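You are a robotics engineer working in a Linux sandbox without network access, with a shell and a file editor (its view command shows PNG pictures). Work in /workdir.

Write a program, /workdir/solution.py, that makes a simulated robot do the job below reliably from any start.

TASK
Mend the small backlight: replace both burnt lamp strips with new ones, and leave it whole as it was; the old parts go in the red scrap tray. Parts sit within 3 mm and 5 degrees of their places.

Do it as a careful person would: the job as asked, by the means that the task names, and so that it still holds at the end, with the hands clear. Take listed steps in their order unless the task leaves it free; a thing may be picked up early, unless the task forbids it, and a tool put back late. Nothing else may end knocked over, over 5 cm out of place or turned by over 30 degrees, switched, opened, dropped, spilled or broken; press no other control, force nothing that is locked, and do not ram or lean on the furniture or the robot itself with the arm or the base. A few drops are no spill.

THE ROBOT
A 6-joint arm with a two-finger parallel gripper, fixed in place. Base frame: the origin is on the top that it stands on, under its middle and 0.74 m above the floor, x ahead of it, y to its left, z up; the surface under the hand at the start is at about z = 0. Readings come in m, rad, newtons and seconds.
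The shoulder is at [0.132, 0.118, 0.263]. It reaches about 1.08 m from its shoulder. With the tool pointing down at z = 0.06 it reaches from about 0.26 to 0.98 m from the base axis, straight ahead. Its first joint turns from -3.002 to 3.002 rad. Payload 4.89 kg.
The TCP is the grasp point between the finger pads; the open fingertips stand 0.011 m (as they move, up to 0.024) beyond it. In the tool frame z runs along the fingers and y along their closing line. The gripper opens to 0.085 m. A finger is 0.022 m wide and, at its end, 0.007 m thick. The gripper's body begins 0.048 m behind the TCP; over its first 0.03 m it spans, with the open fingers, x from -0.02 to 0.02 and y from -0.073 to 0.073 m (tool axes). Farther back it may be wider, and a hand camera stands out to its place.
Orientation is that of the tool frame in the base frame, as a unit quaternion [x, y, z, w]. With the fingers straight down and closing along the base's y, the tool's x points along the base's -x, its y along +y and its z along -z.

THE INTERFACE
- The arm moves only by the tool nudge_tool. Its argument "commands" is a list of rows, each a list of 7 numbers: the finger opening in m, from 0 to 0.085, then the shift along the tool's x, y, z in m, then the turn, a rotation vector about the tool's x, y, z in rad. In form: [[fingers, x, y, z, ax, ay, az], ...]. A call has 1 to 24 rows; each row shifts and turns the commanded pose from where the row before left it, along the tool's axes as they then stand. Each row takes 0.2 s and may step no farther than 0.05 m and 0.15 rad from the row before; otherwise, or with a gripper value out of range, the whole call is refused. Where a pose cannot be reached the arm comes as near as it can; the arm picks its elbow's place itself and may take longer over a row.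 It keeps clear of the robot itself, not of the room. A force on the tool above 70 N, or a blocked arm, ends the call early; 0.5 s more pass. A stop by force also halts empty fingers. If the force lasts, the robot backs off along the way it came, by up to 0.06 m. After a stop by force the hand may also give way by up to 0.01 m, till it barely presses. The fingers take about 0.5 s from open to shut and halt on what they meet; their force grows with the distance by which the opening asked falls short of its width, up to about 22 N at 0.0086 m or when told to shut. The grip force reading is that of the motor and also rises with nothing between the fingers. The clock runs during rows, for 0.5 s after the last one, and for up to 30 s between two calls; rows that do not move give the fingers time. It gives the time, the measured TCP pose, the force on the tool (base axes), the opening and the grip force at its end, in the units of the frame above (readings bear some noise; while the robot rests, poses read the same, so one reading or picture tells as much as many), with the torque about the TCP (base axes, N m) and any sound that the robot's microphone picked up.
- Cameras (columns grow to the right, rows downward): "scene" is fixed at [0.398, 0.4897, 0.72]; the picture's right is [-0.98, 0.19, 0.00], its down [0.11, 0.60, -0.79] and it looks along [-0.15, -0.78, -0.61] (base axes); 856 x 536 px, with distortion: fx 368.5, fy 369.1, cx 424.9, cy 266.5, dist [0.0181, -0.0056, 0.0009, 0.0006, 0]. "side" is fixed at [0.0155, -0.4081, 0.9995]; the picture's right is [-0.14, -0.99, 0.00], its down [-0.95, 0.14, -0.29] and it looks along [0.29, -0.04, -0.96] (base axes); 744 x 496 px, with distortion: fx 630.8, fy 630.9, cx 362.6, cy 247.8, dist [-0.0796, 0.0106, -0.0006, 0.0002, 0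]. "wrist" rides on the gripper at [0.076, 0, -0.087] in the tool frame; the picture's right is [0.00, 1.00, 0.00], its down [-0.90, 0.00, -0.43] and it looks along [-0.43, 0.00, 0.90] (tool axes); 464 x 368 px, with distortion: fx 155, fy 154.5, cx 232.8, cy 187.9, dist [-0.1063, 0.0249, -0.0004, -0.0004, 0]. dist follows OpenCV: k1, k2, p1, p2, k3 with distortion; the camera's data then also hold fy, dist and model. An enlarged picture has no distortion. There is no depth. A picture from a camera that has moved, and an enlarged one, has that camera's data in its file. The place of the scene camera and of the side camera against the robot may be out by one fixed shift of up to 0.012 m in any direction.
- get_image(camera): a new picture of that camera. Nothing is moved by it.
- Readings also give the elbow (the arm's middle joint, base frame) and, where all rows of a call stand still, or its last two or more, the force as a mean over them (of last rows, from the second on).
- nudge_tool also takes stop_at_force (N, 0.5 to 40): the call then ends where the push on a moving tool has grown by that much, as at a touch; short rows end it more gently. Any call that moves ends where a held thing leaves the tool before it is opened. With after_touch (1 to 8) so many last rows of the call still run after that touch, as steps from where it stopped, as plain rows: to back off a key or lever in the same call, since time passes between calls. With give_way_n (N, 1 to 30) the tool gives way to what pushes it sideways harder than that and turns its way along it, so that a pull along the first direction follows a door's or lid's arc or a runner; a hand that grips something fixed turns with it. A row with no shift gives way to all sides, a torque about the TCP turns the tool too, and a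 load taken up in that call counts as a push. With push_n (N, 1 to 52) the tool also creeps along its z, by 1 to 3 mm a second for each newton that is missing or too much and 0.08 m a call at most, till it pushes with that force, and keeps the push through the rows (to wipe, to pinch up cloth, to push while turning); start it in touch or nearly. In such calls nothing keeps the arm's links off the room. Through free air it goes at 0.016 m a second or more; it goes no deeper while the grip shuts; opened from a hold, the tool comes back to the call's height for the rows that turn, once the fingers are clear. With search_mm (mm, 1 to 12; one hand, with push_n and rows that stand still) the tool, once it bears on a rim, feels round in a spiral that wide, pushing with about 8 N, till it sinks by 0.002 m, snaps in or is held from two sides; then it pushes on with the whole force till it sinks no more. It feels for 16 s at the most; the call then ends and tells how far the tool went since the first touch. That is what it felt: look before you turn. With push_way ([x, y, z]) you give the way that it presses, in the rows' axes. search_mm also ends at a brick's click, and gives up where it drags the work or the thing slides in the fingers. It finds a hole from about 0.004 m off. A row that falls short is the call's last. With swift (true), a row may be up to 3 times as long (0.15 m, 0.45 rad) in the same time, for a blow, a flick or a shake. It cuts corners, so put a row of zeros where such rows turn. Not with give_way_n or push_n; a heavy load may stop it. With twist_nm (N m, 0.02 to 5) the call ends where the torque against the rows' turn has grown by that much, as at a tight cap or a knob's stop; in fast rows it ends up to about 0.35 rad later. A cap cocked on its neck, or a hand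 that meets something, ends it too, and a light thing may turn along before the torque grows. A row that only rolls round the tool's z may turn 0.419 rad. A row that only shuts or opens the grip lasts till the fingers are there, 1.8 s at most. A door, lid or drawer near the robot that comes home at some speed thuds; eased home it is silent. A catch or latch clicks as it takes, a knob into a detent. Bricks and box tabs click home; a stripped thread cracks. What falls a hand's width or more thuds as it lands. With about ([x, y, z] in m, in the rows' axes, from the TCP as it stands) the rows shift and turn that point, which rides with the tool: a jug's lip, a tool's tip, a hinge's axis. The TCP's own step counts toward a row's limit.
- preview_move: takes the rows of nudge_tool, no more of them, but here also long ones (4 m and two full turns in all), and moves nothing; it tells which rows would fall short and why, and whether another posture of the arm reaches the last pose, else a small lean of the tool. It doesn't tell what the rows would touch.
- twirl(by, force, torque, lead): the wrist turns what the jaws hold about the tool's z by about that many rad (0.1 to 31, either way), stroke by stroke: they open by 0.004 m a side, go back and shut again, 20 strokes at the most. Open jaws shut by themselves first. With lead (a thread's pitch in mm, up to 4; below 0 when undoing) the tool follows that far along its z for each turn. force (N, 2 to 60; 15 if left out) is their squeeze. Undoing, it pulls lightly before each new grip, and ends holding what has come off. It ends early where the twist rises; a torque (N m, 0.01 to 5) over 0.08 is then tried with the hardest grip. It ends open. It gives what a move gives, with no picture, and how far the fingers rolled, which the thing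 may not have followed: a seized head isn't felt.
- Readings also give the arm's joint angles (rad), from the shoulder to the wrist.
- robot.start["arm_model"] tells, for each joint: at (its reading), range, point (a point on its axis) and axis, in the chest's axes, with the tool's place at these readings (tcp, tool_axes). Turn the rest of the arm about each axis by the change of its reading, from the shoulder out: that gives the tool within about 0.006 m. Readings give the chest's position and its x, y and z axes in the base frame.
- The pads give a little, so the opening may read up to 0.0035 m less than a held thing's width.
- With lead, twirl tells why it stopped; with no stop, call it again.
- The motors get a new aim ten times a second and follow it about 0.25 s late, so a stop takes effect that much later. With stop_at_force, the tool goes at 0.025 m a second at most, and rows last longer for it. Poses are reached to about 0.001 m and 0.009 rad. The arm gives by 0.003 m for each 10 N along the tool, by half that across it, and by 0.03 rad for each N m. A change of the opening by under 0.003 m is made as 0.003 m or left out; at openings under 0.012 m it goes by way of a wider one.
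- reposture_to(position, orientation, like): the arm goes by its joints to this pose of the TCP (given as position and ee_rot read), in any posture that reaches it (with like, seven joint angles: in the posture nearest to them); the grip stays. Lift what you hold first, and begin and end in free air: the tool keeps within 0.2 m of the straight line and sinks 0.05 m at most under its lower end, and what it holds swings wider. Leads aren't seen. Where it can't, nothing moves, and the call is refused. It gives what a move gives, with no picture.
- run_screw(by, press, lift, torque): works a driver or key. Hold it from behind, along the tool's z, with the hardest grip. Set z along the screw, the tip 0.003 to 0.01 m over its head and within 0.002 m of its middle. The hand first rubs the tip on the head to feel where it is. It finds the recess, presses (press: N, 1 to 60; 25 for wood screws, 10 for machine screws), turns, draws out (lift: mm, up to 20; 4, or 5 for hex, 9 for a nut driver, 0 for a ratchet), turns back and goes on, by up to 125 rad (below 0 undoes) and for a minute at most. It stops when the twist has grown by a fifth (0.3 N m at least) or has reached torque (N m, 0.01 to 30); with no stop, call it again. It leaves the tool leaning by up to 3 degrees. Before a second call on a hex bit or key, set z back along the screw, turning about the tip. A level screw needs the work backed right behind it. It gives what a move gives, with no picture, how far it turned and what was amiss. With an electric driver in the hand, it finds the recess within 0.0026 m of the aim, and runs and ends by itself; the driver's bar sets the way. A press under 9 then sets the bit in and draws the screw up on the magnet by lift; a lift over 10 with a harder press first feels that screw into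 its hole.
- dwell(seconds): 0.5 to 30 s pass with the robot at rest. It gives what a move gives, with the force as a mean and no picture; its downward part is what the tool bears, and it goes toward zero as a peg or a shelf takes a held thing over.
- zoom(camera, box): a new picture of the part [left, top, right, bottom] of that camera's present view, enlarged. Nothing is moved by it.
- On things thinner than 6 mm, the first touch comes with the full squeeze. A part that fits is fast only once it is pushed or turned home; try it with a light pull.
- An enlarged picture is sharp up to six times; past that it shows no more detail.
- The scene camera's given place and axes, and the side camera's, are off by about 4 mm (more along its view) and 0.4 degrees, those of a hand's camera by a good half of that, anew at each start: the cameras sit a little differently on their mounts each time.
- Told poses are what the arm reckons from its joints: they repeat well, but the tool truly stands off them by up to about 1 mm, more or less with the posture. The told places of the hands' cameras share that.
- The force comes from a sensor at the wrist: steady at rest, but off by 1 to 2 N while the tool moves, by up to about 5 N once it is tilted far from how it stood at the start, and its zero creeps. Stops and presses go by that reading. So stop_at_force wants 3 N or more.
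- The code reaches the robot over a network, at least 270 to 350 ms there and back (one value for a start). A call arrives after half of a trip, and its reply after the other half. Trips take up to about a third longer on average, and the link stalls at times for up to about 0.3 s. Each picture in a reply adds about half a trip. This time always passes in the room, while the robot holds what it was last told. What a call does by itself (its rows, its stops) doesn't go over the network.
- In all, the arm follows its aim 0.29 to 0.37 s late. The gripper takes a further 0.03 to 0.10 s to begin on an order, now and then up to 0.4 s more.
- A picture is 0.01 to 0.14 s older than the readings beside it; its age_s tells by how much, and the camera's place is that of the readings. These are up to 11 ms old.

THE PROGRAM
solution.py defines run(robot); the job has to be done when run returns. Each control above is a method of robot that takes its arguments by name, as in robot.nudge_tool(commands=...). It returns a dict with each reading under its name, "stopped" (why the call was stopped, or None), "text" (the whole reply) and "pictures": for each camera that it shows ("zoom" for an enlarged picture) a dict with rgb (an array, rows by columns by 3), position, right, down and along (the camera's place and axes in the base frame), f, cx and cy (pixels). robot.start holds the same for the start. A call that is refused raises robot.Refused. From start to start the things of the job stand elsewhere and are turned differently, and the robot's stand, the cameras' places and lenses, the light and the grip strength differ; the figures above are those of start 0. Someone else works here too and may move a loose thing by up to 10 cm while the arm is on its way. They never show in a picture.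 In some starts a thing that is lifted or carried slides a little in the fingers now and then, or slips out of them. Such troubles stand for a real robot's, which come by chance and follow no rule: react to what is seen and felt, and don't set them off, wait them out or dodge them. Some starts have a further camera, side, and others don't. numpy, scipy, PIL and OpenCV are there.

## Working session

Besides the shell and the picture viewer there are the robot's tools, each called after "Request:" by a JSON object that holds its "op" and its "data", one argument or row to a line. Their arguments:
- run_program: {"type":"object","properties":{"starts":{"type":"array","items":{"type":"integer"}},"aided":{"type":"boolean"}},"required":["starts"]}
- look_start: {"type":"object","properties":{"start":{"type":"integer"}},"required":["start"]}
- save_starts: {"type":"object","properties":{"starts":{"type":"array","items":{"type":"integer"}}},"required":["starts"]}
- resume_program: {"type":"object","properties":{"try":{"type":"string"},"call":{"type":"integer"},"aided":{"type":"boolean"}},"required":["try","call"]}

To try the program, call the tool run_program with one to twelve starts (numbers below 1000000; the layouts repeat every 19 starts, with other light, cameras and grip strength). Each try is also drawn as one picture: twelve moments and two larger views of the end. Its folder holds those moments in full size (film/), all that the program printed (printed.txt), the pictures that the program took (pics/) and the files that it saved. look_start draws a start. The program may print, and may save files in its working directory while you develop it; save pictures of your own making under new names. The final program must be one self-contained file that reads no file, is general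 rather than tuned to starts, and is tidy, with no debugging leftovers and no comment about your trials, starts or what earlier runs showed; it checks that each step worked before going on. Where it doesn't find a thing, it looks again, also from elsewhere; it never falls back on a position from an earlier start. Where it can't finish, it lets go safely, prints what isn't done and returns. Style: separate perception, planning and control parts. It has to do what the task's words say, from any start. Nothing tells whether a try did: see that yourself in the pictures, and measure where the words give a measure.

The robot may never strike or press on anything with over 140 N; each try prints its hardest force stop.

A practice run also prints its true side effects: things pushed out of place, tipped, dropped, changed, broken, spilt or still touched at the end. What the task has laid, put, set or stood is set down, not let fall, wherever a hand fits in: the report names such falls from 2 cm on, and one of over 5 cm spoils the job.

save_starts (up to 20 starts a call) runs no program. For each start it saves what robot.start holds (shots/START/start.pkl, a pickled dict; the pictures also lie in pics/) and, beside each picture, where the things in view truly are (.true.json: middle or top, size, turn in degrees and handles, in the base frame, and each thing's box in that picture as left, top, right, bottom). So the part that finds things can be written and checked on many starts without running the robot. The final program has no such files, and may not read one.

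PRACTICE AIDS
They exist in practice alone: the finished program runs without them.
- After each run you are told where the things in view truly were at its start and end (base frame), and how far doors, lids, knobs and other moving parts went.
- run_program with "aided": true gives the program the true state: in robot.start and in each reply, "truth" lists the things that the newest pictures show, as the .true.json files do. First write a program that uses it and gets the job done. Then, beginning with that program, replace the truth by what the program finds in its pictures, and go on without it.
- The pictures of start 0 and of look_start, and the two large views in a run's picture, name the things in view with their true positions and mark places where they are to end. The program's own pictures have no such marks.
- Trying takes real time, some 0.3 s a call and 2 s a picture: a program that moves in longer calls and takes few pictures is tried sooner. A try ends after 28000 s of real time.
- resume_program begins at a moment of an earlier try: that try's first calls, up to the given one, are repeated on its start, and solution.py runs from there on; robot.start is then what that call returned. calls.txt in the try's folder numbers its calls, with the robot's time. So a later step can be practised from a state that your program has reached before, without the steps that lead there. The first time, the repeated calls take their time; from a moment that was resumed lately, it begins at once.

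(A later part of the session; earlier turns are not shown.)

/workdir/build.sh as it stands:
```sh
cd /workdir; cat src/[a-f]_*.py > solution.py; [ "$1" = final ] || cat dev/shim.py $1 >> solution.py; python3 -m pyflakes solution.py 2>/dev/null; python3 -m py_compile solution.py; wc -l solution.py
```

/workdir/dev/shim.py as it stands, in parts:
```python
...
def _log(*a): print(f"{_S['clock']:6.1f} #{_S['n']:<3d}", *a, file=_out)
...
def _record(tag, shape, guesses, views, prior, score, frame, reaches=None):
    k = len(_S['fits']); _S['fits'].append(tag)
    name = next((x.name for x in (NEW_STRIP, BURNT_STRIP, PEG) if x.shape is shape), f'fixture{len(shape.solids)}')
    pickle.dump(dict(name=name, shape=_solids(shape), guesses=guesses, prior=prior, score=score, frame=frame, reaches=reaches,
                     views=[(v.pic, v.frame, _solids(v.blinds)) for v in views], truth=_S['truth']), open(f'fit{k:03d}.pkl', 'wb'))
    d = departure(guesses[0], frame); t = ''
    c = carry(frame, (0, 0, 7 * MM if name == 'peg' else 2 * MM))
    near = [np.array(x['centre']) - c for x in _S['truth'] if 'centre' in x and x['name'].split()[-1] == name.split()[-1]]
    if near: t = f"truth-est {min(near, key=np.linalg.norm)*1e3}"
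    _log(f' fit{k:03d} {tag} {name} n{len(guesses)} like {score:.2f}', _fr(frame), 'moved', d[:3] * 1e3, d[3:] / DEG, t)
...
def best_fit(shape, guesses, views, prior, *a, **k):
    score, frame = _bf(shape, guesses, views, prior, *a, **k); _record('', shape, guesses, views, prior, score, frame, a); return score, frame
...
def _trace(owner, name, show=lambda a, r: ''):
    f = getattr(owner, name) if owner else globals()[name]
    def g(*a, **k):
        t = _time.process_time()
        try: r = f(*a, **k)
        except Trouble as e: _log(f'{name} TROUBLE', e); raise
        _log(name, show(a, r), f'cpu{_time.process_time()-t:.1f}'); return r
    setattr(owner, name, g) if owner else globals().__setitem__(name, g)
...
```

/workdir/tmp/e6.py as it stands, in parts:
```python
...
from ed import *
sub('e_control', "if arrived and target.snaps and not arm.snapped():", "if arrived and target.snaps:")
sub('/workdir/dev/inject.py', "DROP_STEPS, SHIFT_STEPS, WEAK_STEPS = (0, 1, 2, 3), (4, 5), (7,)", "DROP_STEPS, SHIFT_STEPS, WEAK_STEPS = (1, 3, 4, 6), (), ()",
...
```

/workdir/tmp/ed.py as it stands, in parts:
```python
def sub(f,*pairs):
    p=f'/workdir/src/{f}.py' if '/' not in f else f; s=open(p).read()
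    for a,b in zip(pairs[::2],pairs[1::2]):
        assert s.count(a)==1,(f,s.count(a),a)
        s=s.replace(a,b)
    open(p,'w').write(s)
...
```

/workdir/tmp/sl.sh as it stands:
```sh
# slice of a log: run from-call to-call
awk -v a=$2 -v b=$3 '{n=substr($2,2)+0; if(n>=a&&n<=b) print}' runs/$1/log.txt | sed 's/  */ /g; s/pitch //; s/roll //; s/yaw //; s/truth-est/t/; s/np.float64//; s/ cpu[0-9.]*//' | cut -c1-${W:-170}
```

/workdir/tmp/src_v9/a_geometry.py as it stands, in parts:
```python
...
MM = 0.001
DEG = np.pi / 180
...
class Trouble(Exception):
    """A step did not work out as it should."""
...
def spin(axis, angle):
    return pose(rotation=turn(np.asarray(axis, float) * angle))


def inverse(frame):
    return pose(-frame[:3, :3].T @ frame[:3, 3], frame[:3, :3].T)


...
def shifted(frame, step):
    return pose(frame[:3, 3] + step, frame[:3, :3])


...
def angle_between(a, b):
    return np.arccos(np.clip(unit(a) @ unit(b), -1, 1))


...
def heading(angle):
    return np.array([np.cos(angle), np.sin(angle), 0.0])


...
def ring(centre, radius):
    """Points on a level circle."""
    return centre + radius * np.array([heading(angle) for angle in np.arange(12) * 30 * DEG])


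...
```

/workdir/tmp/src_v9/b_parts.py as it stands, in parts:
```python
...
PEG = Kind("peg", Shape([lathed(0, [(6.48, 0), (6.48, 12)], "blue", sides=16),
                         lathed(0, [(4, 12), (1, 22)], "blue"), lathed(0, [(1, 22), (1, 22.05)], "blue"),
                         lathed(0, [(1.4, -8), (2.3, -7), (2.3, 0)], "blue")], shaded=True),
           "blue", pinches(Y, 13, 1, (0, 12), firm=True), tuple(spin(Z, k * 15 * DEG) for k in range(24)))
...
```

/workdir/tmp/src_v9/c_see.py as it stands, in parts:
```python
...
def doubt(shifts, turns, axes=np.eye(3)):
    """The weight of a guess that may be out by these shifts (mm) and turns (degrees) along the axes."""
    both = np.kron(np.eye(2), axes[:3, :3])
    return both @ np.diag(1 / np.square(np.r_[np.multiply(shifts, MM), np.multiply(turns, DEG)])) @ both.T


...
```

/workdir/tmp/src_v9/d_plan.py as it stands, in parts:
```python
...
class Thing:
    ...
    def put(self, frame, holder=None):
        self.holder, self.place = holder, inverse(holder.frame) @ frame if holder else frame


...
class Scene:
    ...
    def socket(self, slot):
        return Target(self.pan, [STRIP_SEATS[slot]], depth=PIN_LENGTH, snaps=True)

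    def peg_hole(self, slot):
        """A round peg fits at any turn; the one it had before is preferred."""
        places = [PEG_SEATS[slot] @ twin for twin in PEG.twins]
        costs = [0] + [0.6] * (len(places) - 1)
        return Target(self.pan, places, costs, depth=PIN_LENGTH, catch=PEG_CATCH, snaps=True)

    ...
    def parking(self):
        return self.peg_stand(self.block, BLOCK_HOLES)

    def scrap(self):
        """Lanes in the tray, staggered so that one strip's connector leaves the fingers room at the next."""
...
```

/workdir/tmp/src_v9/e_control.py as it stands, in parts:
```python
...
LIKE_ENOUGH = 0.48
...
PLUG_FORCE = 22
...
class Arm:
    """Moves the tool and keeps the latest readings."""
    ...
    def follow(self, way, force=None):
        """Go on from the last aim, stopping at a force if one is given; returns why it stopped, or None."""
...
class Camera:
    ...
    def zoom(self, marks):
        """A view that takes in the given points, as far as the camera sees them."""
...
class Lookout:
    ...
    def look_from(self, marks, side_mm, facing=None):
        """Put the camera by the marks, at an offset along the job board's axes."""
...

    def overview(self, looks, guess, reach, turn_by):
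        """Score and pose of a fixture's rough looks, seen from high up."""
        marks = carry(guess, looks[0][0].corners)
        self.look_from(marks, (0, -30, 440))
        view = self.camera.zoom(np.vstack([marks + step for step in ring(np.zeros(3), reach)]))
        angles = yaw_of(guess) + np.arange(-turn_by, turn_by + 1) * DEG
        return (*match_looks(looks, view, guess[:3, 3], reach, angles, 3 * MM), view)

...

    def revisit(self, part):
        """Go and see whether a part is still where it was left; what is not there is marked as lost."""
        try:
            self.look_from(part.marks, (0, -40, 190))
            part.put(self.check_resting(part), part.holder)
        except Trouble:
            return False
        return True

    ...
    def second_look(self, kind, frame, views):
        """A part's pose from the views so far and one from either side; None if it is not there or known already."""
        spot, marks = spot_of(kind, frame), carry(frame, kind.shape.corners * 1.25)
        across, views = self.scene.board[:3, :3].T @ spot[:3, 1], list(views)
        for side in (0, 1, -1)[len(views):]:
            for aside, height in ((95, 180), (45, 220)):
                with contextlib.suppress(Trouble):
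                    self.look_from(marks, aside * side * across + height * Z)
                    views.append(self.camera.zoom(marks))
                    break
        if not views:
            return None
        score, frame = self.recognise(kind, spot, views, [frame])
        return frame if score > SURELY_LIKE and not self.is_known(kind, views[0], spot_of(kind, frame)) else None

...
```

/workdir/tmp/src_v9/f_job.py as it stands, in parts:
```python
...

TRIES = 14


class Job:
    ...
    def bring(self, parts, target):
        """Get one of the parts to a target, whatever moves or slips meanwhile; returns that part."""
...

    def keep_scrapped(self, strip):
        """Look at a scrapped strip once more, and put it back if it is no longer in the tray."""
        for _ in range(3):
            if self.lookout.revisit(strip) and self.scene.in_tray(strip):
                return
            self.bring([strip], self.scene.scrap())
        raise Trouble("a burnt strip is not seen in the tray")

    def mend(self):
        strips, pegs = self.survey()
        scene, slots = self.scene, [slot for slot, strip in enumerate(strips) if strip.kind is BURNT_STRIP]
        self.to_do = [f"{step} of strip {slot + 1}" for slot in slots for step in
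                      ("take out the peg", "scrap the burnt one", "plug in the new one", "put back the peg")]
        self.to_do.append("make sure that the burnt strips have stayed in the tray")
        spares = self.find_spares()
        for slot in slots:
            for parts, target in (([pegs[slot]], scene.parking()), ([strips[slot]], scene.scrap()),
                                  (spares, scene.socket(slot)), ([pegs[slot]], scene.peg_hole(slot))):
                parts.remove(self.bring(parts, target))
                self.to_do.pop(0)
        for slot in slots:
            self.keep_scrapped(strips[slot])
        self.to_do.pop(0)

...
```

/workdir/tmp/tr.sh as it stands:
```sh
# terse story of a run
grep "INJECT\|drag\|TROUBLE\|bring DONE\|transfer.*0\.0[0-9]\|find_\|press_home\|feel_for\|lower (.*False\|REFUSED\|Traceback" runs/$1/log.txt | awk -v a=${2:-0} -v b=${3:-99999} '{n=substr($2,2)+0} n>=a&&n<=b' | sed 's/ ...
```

Request:
{"op": "run_program", "data": {
  "starts": [700],
  "aided": true
}}

```text
start 700: the program ran to its end; ended at 420 s after 254 calls; force stops 0; side effects: none; picture: runs/038_start700/film.png
truly, at the start (base frame, m): white lamp strip middle [0.317, -0.19, 0.022], turned -90.0 degrees; spacer peg middle [0.236, -0.37, 0.03], turned -90.0 degrees; white lamp strip middle [0.292, -0.47, 0.025], turned -90.0 degrees; spacer peg middle [0.236, -0.47, 0.03], turned -90.0 degrees; white lamp strip middle [0.317, -0.25, 0.022], turned -90.0 degrees; spacer peg middle [0.236, -0.57, 0.03], turned -90.0 degrees; white lamp strip middle [0.292, -0.67, 0.025], turned -90.0 degrees; spacer peg middle [0.236, -0.67, 0.03], turned -90.0 degrees; burnt lamp strip middle [0.292, -0.37, 0.025], turned -90.0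 degrees; burnt lamp strip middle [0.292, -0.57, 0.025], turned -90.0 degrees; scrap tray top [0.292, -0.825, 0.012], turned -90.0 degrees; backlight pan middle [0.292, -0.52, 0.017], turned -90.0 degrees; leaflet middle [0.569, -0.534, 0.133], turned -87.0 degrees; grey job board middle [0.292, -0.525, 0.01], turned -90.0 degrees
truly, at the end (base frame, m): white lamp strip middle [0.292, -0.57, 0.025], turned -90.0 degrees; spacer peg middle [0.237, -0.37, 0.029], turned -90.0 degrees; white lamp strip middle [0.292, -0.47, 0.025], turned -90.0 degrees; spacer peg middle [0.236, -0.47, 0.03], turned -90.0 degrees; white lamp strip middle [0.293, -0.37, 0.025], turned -90.0 degrees; spacer peg middle [0.236, -0.57, 0.029], turned -31.0 degrees; white lamp strip middle [0.292, -0.67, 0.025], turned -90.0 degrees; spacer peg middle [0.236, -0.67, 0.03], turned -90.0 degrees; burnt lamp strip middle [0.306, -0.843, 0.022], turned -90.0 degrees; burnt lamp strip middle [0.278, -0.807, 0.022], turned -91.0 degrees; scrap tray top [0.292, -0.825, 0.012], turned -90.0 degrees; red scrap tray middle [0.292, -0.825, 0.021], turned -90.0 degrees; backlight pan middle [0.292, -0.52, 0.017], turned -90.0 degrees; grey job board middle [0.292, -0.525, 0.01], turned -90.0 degrees; leaflet middle [0.569, -0.534, 0.133], turned -87.0 degrees
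The backlight is mended.
```

```bash
cd /workdir && for r in 024_start363 024_start375 038_start700; do echo == $r; n=$(grep -n "bring DONE peg -> backlight" runs/$r/log.txt | tail -1 | cut -d: -f1); sed -n "$((n-22)),${n}p" runs/$r/log.txt | sed 's/  */ /g; s/pitch //; s/roll //; s/yaw //; s/truth-est/t/; s/np.float64//; s/ cpu[0-9.]*//' | cut -c1-175; done
```

```text
== 024_start363
1094.6 #609 mv3 g0 f6 [50.6 -50.8 61.9 | -105.0 -25.6 -0.4] F [-0.6 0.1 -0.8] w12.7/44 
1096.1 #610 mv2 g0 f6 [50.5 -50.6 58.9 | -105.3 -25.6 0.1] F [-0.3 0.6 -0.4] w12.7/44 
1098.1 #611 mv12 g0 f10 [50.1 -50.1 55.2 | -105.3 -25.6 0.1] F [-0.6 1.1 -0.6] w12.7/44 stopped in row 5: the force on the tool changed by as much as was aske
1101.6 #612 mv12 g0 f22 [50.5 -49.7 48.4 | -105.2 -25.9 -0.3] F [ 0.3 9.4 19.4] w12.7/44 
1102.8 #613 mv1 g0 f- [50.5 -50.0 48.6 | -105.1 -25.5 -0.5] F [ 2.2 2.5 -0.8] w12.7/44 
1102.8 #613 lower (np.True_, '[50.6 -50.4 49.2 | -105.1 -25.6 -0.2]')
1104.4 #614 mv1 g21 f- [51.8 -50.3 48.4 | -105.1 -25.5 -0.5] F [0.5 1. 0.2] w21.7/0 
1106.5 #615 mv5 g21 f- [51.9 -50.7 82.6 | -105.1 -25.5 -0.5] F [-0.2 1.3 -1.1] w21.7/0 
1106.5 #617 fit121 fixture94 n1 like 0.91 [0.3 0.2 0.3 | -0.2 0.0 -0.0] moved [0.3 0.3 0.3] [-0. 0. -0.1] 
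1106.5 #617 fit122 peg n1 like 0.75 [50.1 -55.9 23.4 | 89.8 0.0 0.0] moved [ 0.1 -0.1 0.2] [-0. 0. 0.] t [-0.9 1.4 1.6]
1106.5 #617 fit123 peg n6 like 0.69 [49.8 -55.1 23.0 | 89.7 -3.4 1.9] moved [ 0.9 0.2 -0.3] [-2.1 -3.4 0.1] t [-1.2 1.2 2. ]
1109.7 #618 mv1 g0 f- [51.8 -50.8 82.5 | -105.1 -25.5 -0.5] F [-0.3 1. -1.1] w0.0/35 
1111.4 #619 mv2 g0 f6 [56.5 -47.3 71.2 | -105.1 -25.5 -0.5] F [-0.2 1.2 -0.4] w0.0/36 
1115.1 #620 mv13 g0 f32 [58.0 -47.1 59.9 | -105.1 -25.6 -0.0] F [-0.8 -2.1 9.6] w0.0/36 snap 
1116.4 #621 mv1 g0 f- [56.9 -47.2 60.2 | -105.2 -25.4 -0.1] F [ 0.2 -2.1 0. ] w0.0/35 
1118.2 #622 mv4 g0 f- [55.8 -46.8 83.3 | -105.2 -25.5 -0.4] F [ 0. 1.2 -1.5] w0.0/35 
1119.7 #623 mv1 g21 f- [55.8 -46.8 83.1 | -105.2 -25.5 -0.4] F [-0.1 1.1 -1.6] w20.8/0 
1119.7 #623 press_home
1119.7 #625 fit124 fixture94 n1 like 0.82 [0.4 0.1 0.1 | -0.3 -0.0 -0.0] moved [ 0.1 -0.1 0.1] [-0. -0. -0.] 
1119.7 #625 fit125 peg n1 like 0.57 [48.9 -55.9 22.6 | 89.7 0.0 -0.0] moved [ 0.3 1.3 -0.5] [-0. -0. 0.] t [-0.9 1.1 0.4]
1119.7 #625 fit126 peg n6 like 0.78 [49.8 -55.8 22.1 | 89.7 0.1 -4.3] moved [ 0.3 0.3 -1. ] [-8.3 0.1 -0. ] t [-1. 1.5 0.9]
1119.7 #625 leave
1119.7 #625 bring DONE peg -> backlight real 1702
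== 024_start375
1123.2 #586 mv3 g21 f6 [-269.3 -111.7 55.6 | -89.9 -0.1 0.1] F [0.3 0. 0.4] w21.6/0 
1125.2 #587 mv5 g21 f6 [-269.3 -111.5 45.4 | -89.9 -0.0 0.2] F [ 0. -0.1 -0.1] w21.6/0 
1126.5 #588 mv1 g0 f- [-269.2 -111.5 45.4 | -89.9 -0.1 -0.4] F [-0.2 -0.2 0.1] w13.2/24 
1129.7 #589 mv6 g0 f38 [-269.7 -111.9 90.6 | -89.9 -0.1 -0.4] F [ 0.2 -0.4 -1.1] w13.2/24 
1129.7 #589 take
1129.7 #590 placement [49.5 -56.5 22.6 | -75.2 0.1 0.0]
1134.0 #591 mv14 g0 f- [48.8 -55.5 91.5 | -89.8 0.3 0.0] F [-0.2 -0.1 -0.4] w12.8/24 
1134.0 #593 fit104 peg n1 like 0.87 [49.3 -55.3 66.8 | -74.8 0.3 0.0] moved [-0.2 0.6 0.6] [-0. -0.1 0. ] t [ 0.7 -1.3 0.2]
1134.0 #593 fit105 fixture90 n1 like 0.81 [-0.2 0.3 -0.2 | -0.3 -0.0 0.0] moved [ 0.1 0.6 -0.2] [ 0. -0. -0.2] 
1137.8 #594 mv3 g0 f6 [48.9 -56.5 60.1 | -90.8 -0.1 -0.1] F [-0.1 -0.2 -0.3] w12.8/24 
1139.3 #595 mv2 g0 f6 [49.2 -56.5 58.3 | -90.4 -0.2 0.0] F [-0.2 -0.2 0.1] w12.8/24 
1141.0 #596 mv12 g0 f10 [49.3 -55.7 56.0 | -90.3 -0.2 0.0] F [-0.1 0.2 -0.5] w12.8/24 stopped in row 4: the force on the tool changed by as much as was aske
1150.4 #597 mv2 g0 f- [48.9 -55.0 50.5 | -90.3 0.5 1.1] F [ 0.1 -0.2 7.3] w12.8/24 stopped in row 2: it sank and bears again, or is held from two sides; 
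1150.4 #597 feel_for_hole
1153.3 #598 mv10 g0 f22 [49.6 -55.1 46.8 | -90.4 0.6 0.1] F [-3.6 4.2 21.6] w12.8/24 snap stopped in row 10: the force on the tool changed by as much as was ask
1154.5 #599 mv1 g0 f- [49.6 -55.1 46.8 | -90.4 0.6 0.1] F [-0.3 -0.1 0.7] w12.8/24 
1154.5 #599 lower (np.True_, '[48.9 -56.1 47.5 | -90.3 0.1 0.0]')
1155.9 #600 mv1 g21 f- [49.6 -55.2 46.7 | -90.4 0.6 0.1] F [-0.2 -0.1 0.1] w20.8/0 
1157.9 #601 mv5 g21 f- [49.7 -55.0 80.6 | -90.4 0.6 0.1] F [-0.6 0.1 -0.9] w20.8/0 
1157.9 #603 fit106 fixture94 n1 like 0.72 [-0.3 0.3 0.0 | -0.4 0.0 0.0] moved [-0.1 0.1 0. ] [ 0. 0. -0.1] 
1157.9 #603 fit107 peg n1 like 0.80 [49.8 -55.0 23.6 | -75.4 -0.0 -0.0] moved [-0.9 0.8 0.6] [-0. -0. 0.] t [ 0.2 -0.9 -0.6]
1157.9 #603 leave
1157.9 #603 bring DONE peg -> backlight real 1787
== 038_start700
 374.6 #225 mv9 g21 f- [-266.7 -111.8 70.5 | -149.5 -14.5 -0.1] F [ 0.2 -0.1 -0.1] w21.1/0 
 374.6 #227 fit052 peg n1 like 0.71 [-270.1 -113.8 19.8 | -179.4 0.2 -0.1] moved [ 0.3 0.7 -0. ] [ 0.2 0.1 -0. ] t [1.6 0.1 0.2]
 377.7 #228 mv2 g21 f6 [-268.0 -112.3 56.1 | -149.5 -14.5 -0.1] F [ 0.6 -0.3 -0.5] w21.1/0 
 379.7 #229 mv5 g21 f6 [-267.9 -112.8 47.5 | -149.1 -14.8 0.3] F [0.7 0. 0.4] w21.1/0 
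 381.2 #230 mv1 g0 f- [-267.9 -112.4 47.4 | -149.0 -15.2 -0.1] F [2.1 0.5 0.4] w13.2/35 
 384.3 #231 mv6 g0 f38 [-268.5 -113.1 92.0 | -149.1 -15.2 0.0] F [ 0.4 0.2 -1. ] w13.2/35 
 384.3 #231 take
 384.3 #232 placement [50.1 -56.2 23.2 | -90.0 -0.0 0.0]
 389.1 #233 mv16 g0 f- [48.8 -54.5 92.9 | -60.1 -15.2 -0.1] F [-0.1 0.6 -0.3] w13.2/35 
 389.1 #235 fit053 peg n1 like 0.90 [50.0 -56.5 65.7 | -90.1 -0.2 -0.0] moved [-0.4 -0. 0.4] [-0. 0. -0.] t [ 0.3 1.5 -0.7]
 389.1 #235 fit054 fixture90 n1 like 0.92 [0.5 0.5 -0.1 | -0.1 -0.0 -0.0] moved [ 0.4 0.7 -0.1] [-0. -0. -0.1] 
 392.8 #236 mv3 g0 f6 [49.1 -53.7 63.7 | -60.1 -15.2 0.0] F [-0.1 0.4 0.2] w13.2/35 
 394.3 #237 mv2 g0 f6 [49.6 -53.5 59.7 | -60.3 -14.8 0.3] F [-0.2 0.1 -0.2] w13.2/35 
 396.9 #238 mv12 g0 f10 [49.6 -53.4 54.0 | -60.3 -14.8 0.3] F [-0.1 0.3 0.3] w13.2/34 stopped in row 9: the force on the tool changed by as much as was aske
 400.1 #239 mv10 g0 f22 [49.2 -53.2 49.9 | -60.3 -15.1 0.4] F [-1.5 3.6 15.6] w12.9/35 snap 
 401.3 #240 mv1 g0 f- [49.2 -53.3 49.9 | -60.3 -14.9 0.3] F [ 0.2 -2.9 -2.8] w12.9/35 
 401.3 #240 lower (np.True_, '[49.1 -53.7 50.1 | -60.1 -15.0 0.0]')
 403.2 #241 mv1 g21 f- [49.2 -53.3 49.9 | -60.3 -14.9 0.3] F [ 0.4 0.3 -0.1] w21.5/0 
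 405.3 #242 mv5 g21 f- [48.2 -53.5 83.2 | -60.2 -15.4 0.1] F [ 0.2 0.1 -0.8] w21.5/0 
 405.3 #244 fit055 fixture94 n1 like 0.98 [0.1 0.6 -0.3 | -0.1 0.0 -0.0] moved [-0.3 0.1 -0.3] [-0. 0. 0.] 
 405.3 #244 fit056 peg n1 like 0.82 [50.0 -55.4 22.4 | -90.1 0.0 -0.0] moved [-0.1 -0.1 -0.4] [-0. 0. -0.] t [ 0.2 0.4 -0.4]
 405.3 #244 leave
 405.3 #244 bring DONE peg -> backlight real 689
```

```bash
cd /workdir && sh tmp/tr.sh 038_start700; ls tmp/*.py dev/
```

```text
#39 transfer ('peg', 'peg block', 48, (0.15, 0.013, '[-150.0 -53.5 49.7 | -90.0 -15.0 0.0]'))
#58 bring DONE peg -> peg block real 136
#61 transfer ('burnt strip', 'scrap tray', 144, ((0.24), 0.018, '[-150.0 -0.8 46.9 | -90.0 -0.0 -0.0]'))
#79 bring DONE burnt strip -> scrap tray real 181
#82 transfer ('new strip', 'backlight', 1, ((0.24), 0.018, '[-270.5 24.2 43.7 | -90.0 0.1 0.2]'))
#97 feel_for_hole
#103 bring DONE new strip -> backlight real 278
#106 transfer ('peg', 'backlight', 24, (0.15, 0.013, '[-268.5 -111.3 46.9 | -120.0 -15.0 0.0]'))
#126 bring DONE peg -> backlight real 347
#129 transfer ('peg', 'peg block', 48, (0.15, 0.013, '[49.9 -54.3 49.6 | -90.1 -15.0 0.0]'))
#148 bring DONE peg -> peg block real 407
#151 transfer ('burnt strip', 'scrap tray', 144, ((0.24), 0.018, '[50.3 0.3 47.1 | -90.1 -0.0 0.0]'))
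#169 bring DONE burnt strip -> scrap tray real 470
#172 transfer ('new strip', 'backlight', 1, ((0.24), 0.018, '[-330.2 24.1 43.2 | -90.0 0.1 -0.6]'))
#198 press_home
#200 bring DONE new strip -> backlight real 578
#203 transfer ('peg', 'backlight', 24, (0.15, 0.013, '[-268.3 -110.9 46.8 | -120.0 -15.0 0.0]'))
#210 take !! row 4: the held thing left the tool; the commanded pose is now the measured one)
#221 find_part
#224 transfer ('peg', 'backlight', 24, (0.15, 0.013, '[-267.6 -112.0 46.6 | -149.4 -14.8 -0.3]'))
#244 bring DONE peg -> backlight real 689
tmp/ba.py
tmp/dragt.py
tmp/e1.py
tmp/e2.py
tmp/e3.py
tmp/e4.py
tmp/e5.py
tmp/e6.py
tmp/ed.py
tmp/final_v8.py
tmp/final_v9.py
tmp/fitlib.py
tmp/ins.py
tmp/lowers.py
tmp/ls.py
tmp/ly2.py
tmp/ly3.py
tmp/lying.py
tmp/meas.py
tmp/meas2.py
tmp/meas3.py
tmp/mont.py
tmp/ortho.py
tmp/pegbias.py
tmp/pegtest.py
tmp/pegyaw.py
tmp/reach.py
tmp/refit.py
tmp/refit2.py
tmp/sightbench.py
tmp/t1.py
tmp/t2.py
tmp/t3.py
tmp/t4.py
tmp/t5.py
tmp/t6.py
tmp/t7.py
tmp/t8.py
tmp/t9.py
tmp/t_board.py
tmp/t_find.py
tmp/t_hand.py
tmp/tilts.py
tmp/tri.py

dev/:
e1.py
e2.py
e3.py
e4.py
e5.py
e6.py
e7.py
e8.py
inject.py
kin.py
lib0.py
lib1.py
mock.py
p0_base.py
probe.py
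resume.py
see.py
shim.py
solid.py
why.py
```

```bash
cd /workdir && cat tmp/ed.py | head -20 && python3 - <<'EOF'
import sys; sys.path.insert(0,'tmp')
from ed import sub
sub('e_control',
'''    def overview(self, looks, guess, reach, turn_by):
''','''    def view_from(self, marks, sides_mm):
        """A view of the marks from the first of these offsets that the camera can get to; or None."""
        for side_mm in sides_mm:
            with contextlib.suppress(Trouble):
                self.look_from(marks, side_mm)
                return self.camera.zoom(marks)
        return None

    def overview(self, looks, guess, reach, turn_by):
''',
'''            for aside, height in ((95, 180), (45, 220)):
                with contextlib.suppress(Trouble):
                    self.look_from(marks, aside * side * across + height * Z)
                    views.append(self.camera.zoom(marks))
                    break
''','''            view = self.view_from(marks, (95 * side * across + 180 * Z, 45 * side * across + 220 * Z))
            views += [view] if view else []
''',
'''    def revisit(self, part):
''','''    def lean_of(self, peg):
        """How far a standing peg leans. Each of two slanting views at right angles tells the lean across its sight."""
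        for bearing in (45 * DEG, 135 * DEG):
            sides = [aside * heading(bearing) + 150 * Z for aside in (160, -160, 110, -110)]
            view = self.view_from(ring(peg.frame[:3, 3] + 8 * MM * Z, 0.022), sides)
            if view:
                prior = doubt((2, 2, 2), (8, 0.1, 0.1), inverse(peg.frame) @ self.scene.board @ spin(Z, bearing))
                score, frame = best_fit(PEG.shape, [peg.frame], [view], prior, (4, 3, 2))
                if score > LIKE_ENOUGH:
                    peg.put(frame, peg.holder)
        return angle_between(peg.frame[:3, 2], Z)

    def revisit(self, part):
''')
sub('f_job',
'''TRIES = 14
''','''TRIES = 14
LEAN_LIMITS = np.array([2.5, 3, 3.5, 4, 4.5]) * DEG
''',
'''    def keep_scrapped(self, strip):
''','''    def seat_peg(self, peg, target):
        """Push a peg home. It may snap in askew; then it is drawn and seated afresh, against a limit that eases."""
        for limit in LEAN_LIMITS:
            self.bring([peg], target)
            if self.lookout.lean_of(peg) < limit:
                return
        raise Trouble("a peg does not stand upright")

    def keep_scrapped(self, strip):
''',
'''            for parts, target in (([pegs[slot]], scene.parking()), ([strips[slot]], scene.scrap()),
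                                  (spares, scene.socket(slot)), ([pegs[slot]], scene.peg_hole(slot))):
                parts.remove(self.bring(parts, target))
                self.to_do.pop(0)
''','''            for parts, target in (([pegs[slot]], scene.parking()), ([strips[slot]], scene.scrap()),
                                  (spares, scene.socket(slot))):
                parts.remove(self.bring(parts, target))
                self.to_do.pop(0)
            self.seat_peg(pegs[slot], scene.peg_hole(slot))
            self.to_do.pop(0)
''')
EOF
cat >> dev/shim.py <<'EOF'
def _true_tilt(peg):
    near = [x for x in _S['truth'] if 'peg' in x['name'] and 'centre' in x]
    return min(near, key=lambda x: np.linalg.norm(np.array(x['centre']) - peg.frame[:3, 3]))['tilt'] if near else None
_trace(Lookout, 'lean_of', lambda a, r: f'LEAN est {r/DEG:.1f} true {_true_tilt(a[1])}')
EOF
cat > dev/askew.py <<'EOF'


# ---------------- development fault injection: pegs pushed home off-centre ----------------
import zlib as _z
_I = dict(rng=None, seen={})
_ct = Arm.creep_to
def _creep(s, goal, force):
    job = _S['job']; part = job.handler and job.handler.part
    if _I['rng'] is None: _I['rng'] = np.random.default_rng(_z.crc32(job.robot.start['pictures']['scene']['rgb'].tobytes()))
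    if force == PLUG_FORCE and part and part.kind is PEG and _I['seen'].get(id(part), 0) < 2:
        _I['seen'][id(part)] = _I['seen'].get(id(part), 0) + 1
        step = _I['rng'].uniform(1.0, 2.0) * MM * heading(_I['rng'].uniform(0, 6.28)); _log('INJECT askew', step * 1e3)
        s.follow([shifted(s.aim, step)]); goal = shifted(goal, step)
    return _ct(s, goal, force)
Arm.creep_to = _creep
EOF
sh build.sh dev/askew.py; awk 'length>120{print FILENAME": "FNR}' src/*.py
```

```text
def sub(f,*pairs):
    p=f'/workdir/src/{f}.py' if '/' not in f else f; s=open(p).read()
    for a,b in zip(pairs[::2],pairs[1::2]):
        assert s.count(a)==1,(f,s.count(a),a)
        s=s.replace(a,b)
    open(p,'w').write(s)
def between(f,a,b,new):
    p=f'/workdir/src/{f}.py'; s=open(p).read(); assert s.count(a)==1,(a,s.count(a)); i=s.index(a); j=len(s) if b is None else s.index(b,i+1)
    open(p,'w').write(s[:i]+new+s[j:])
1977 solution.py
```

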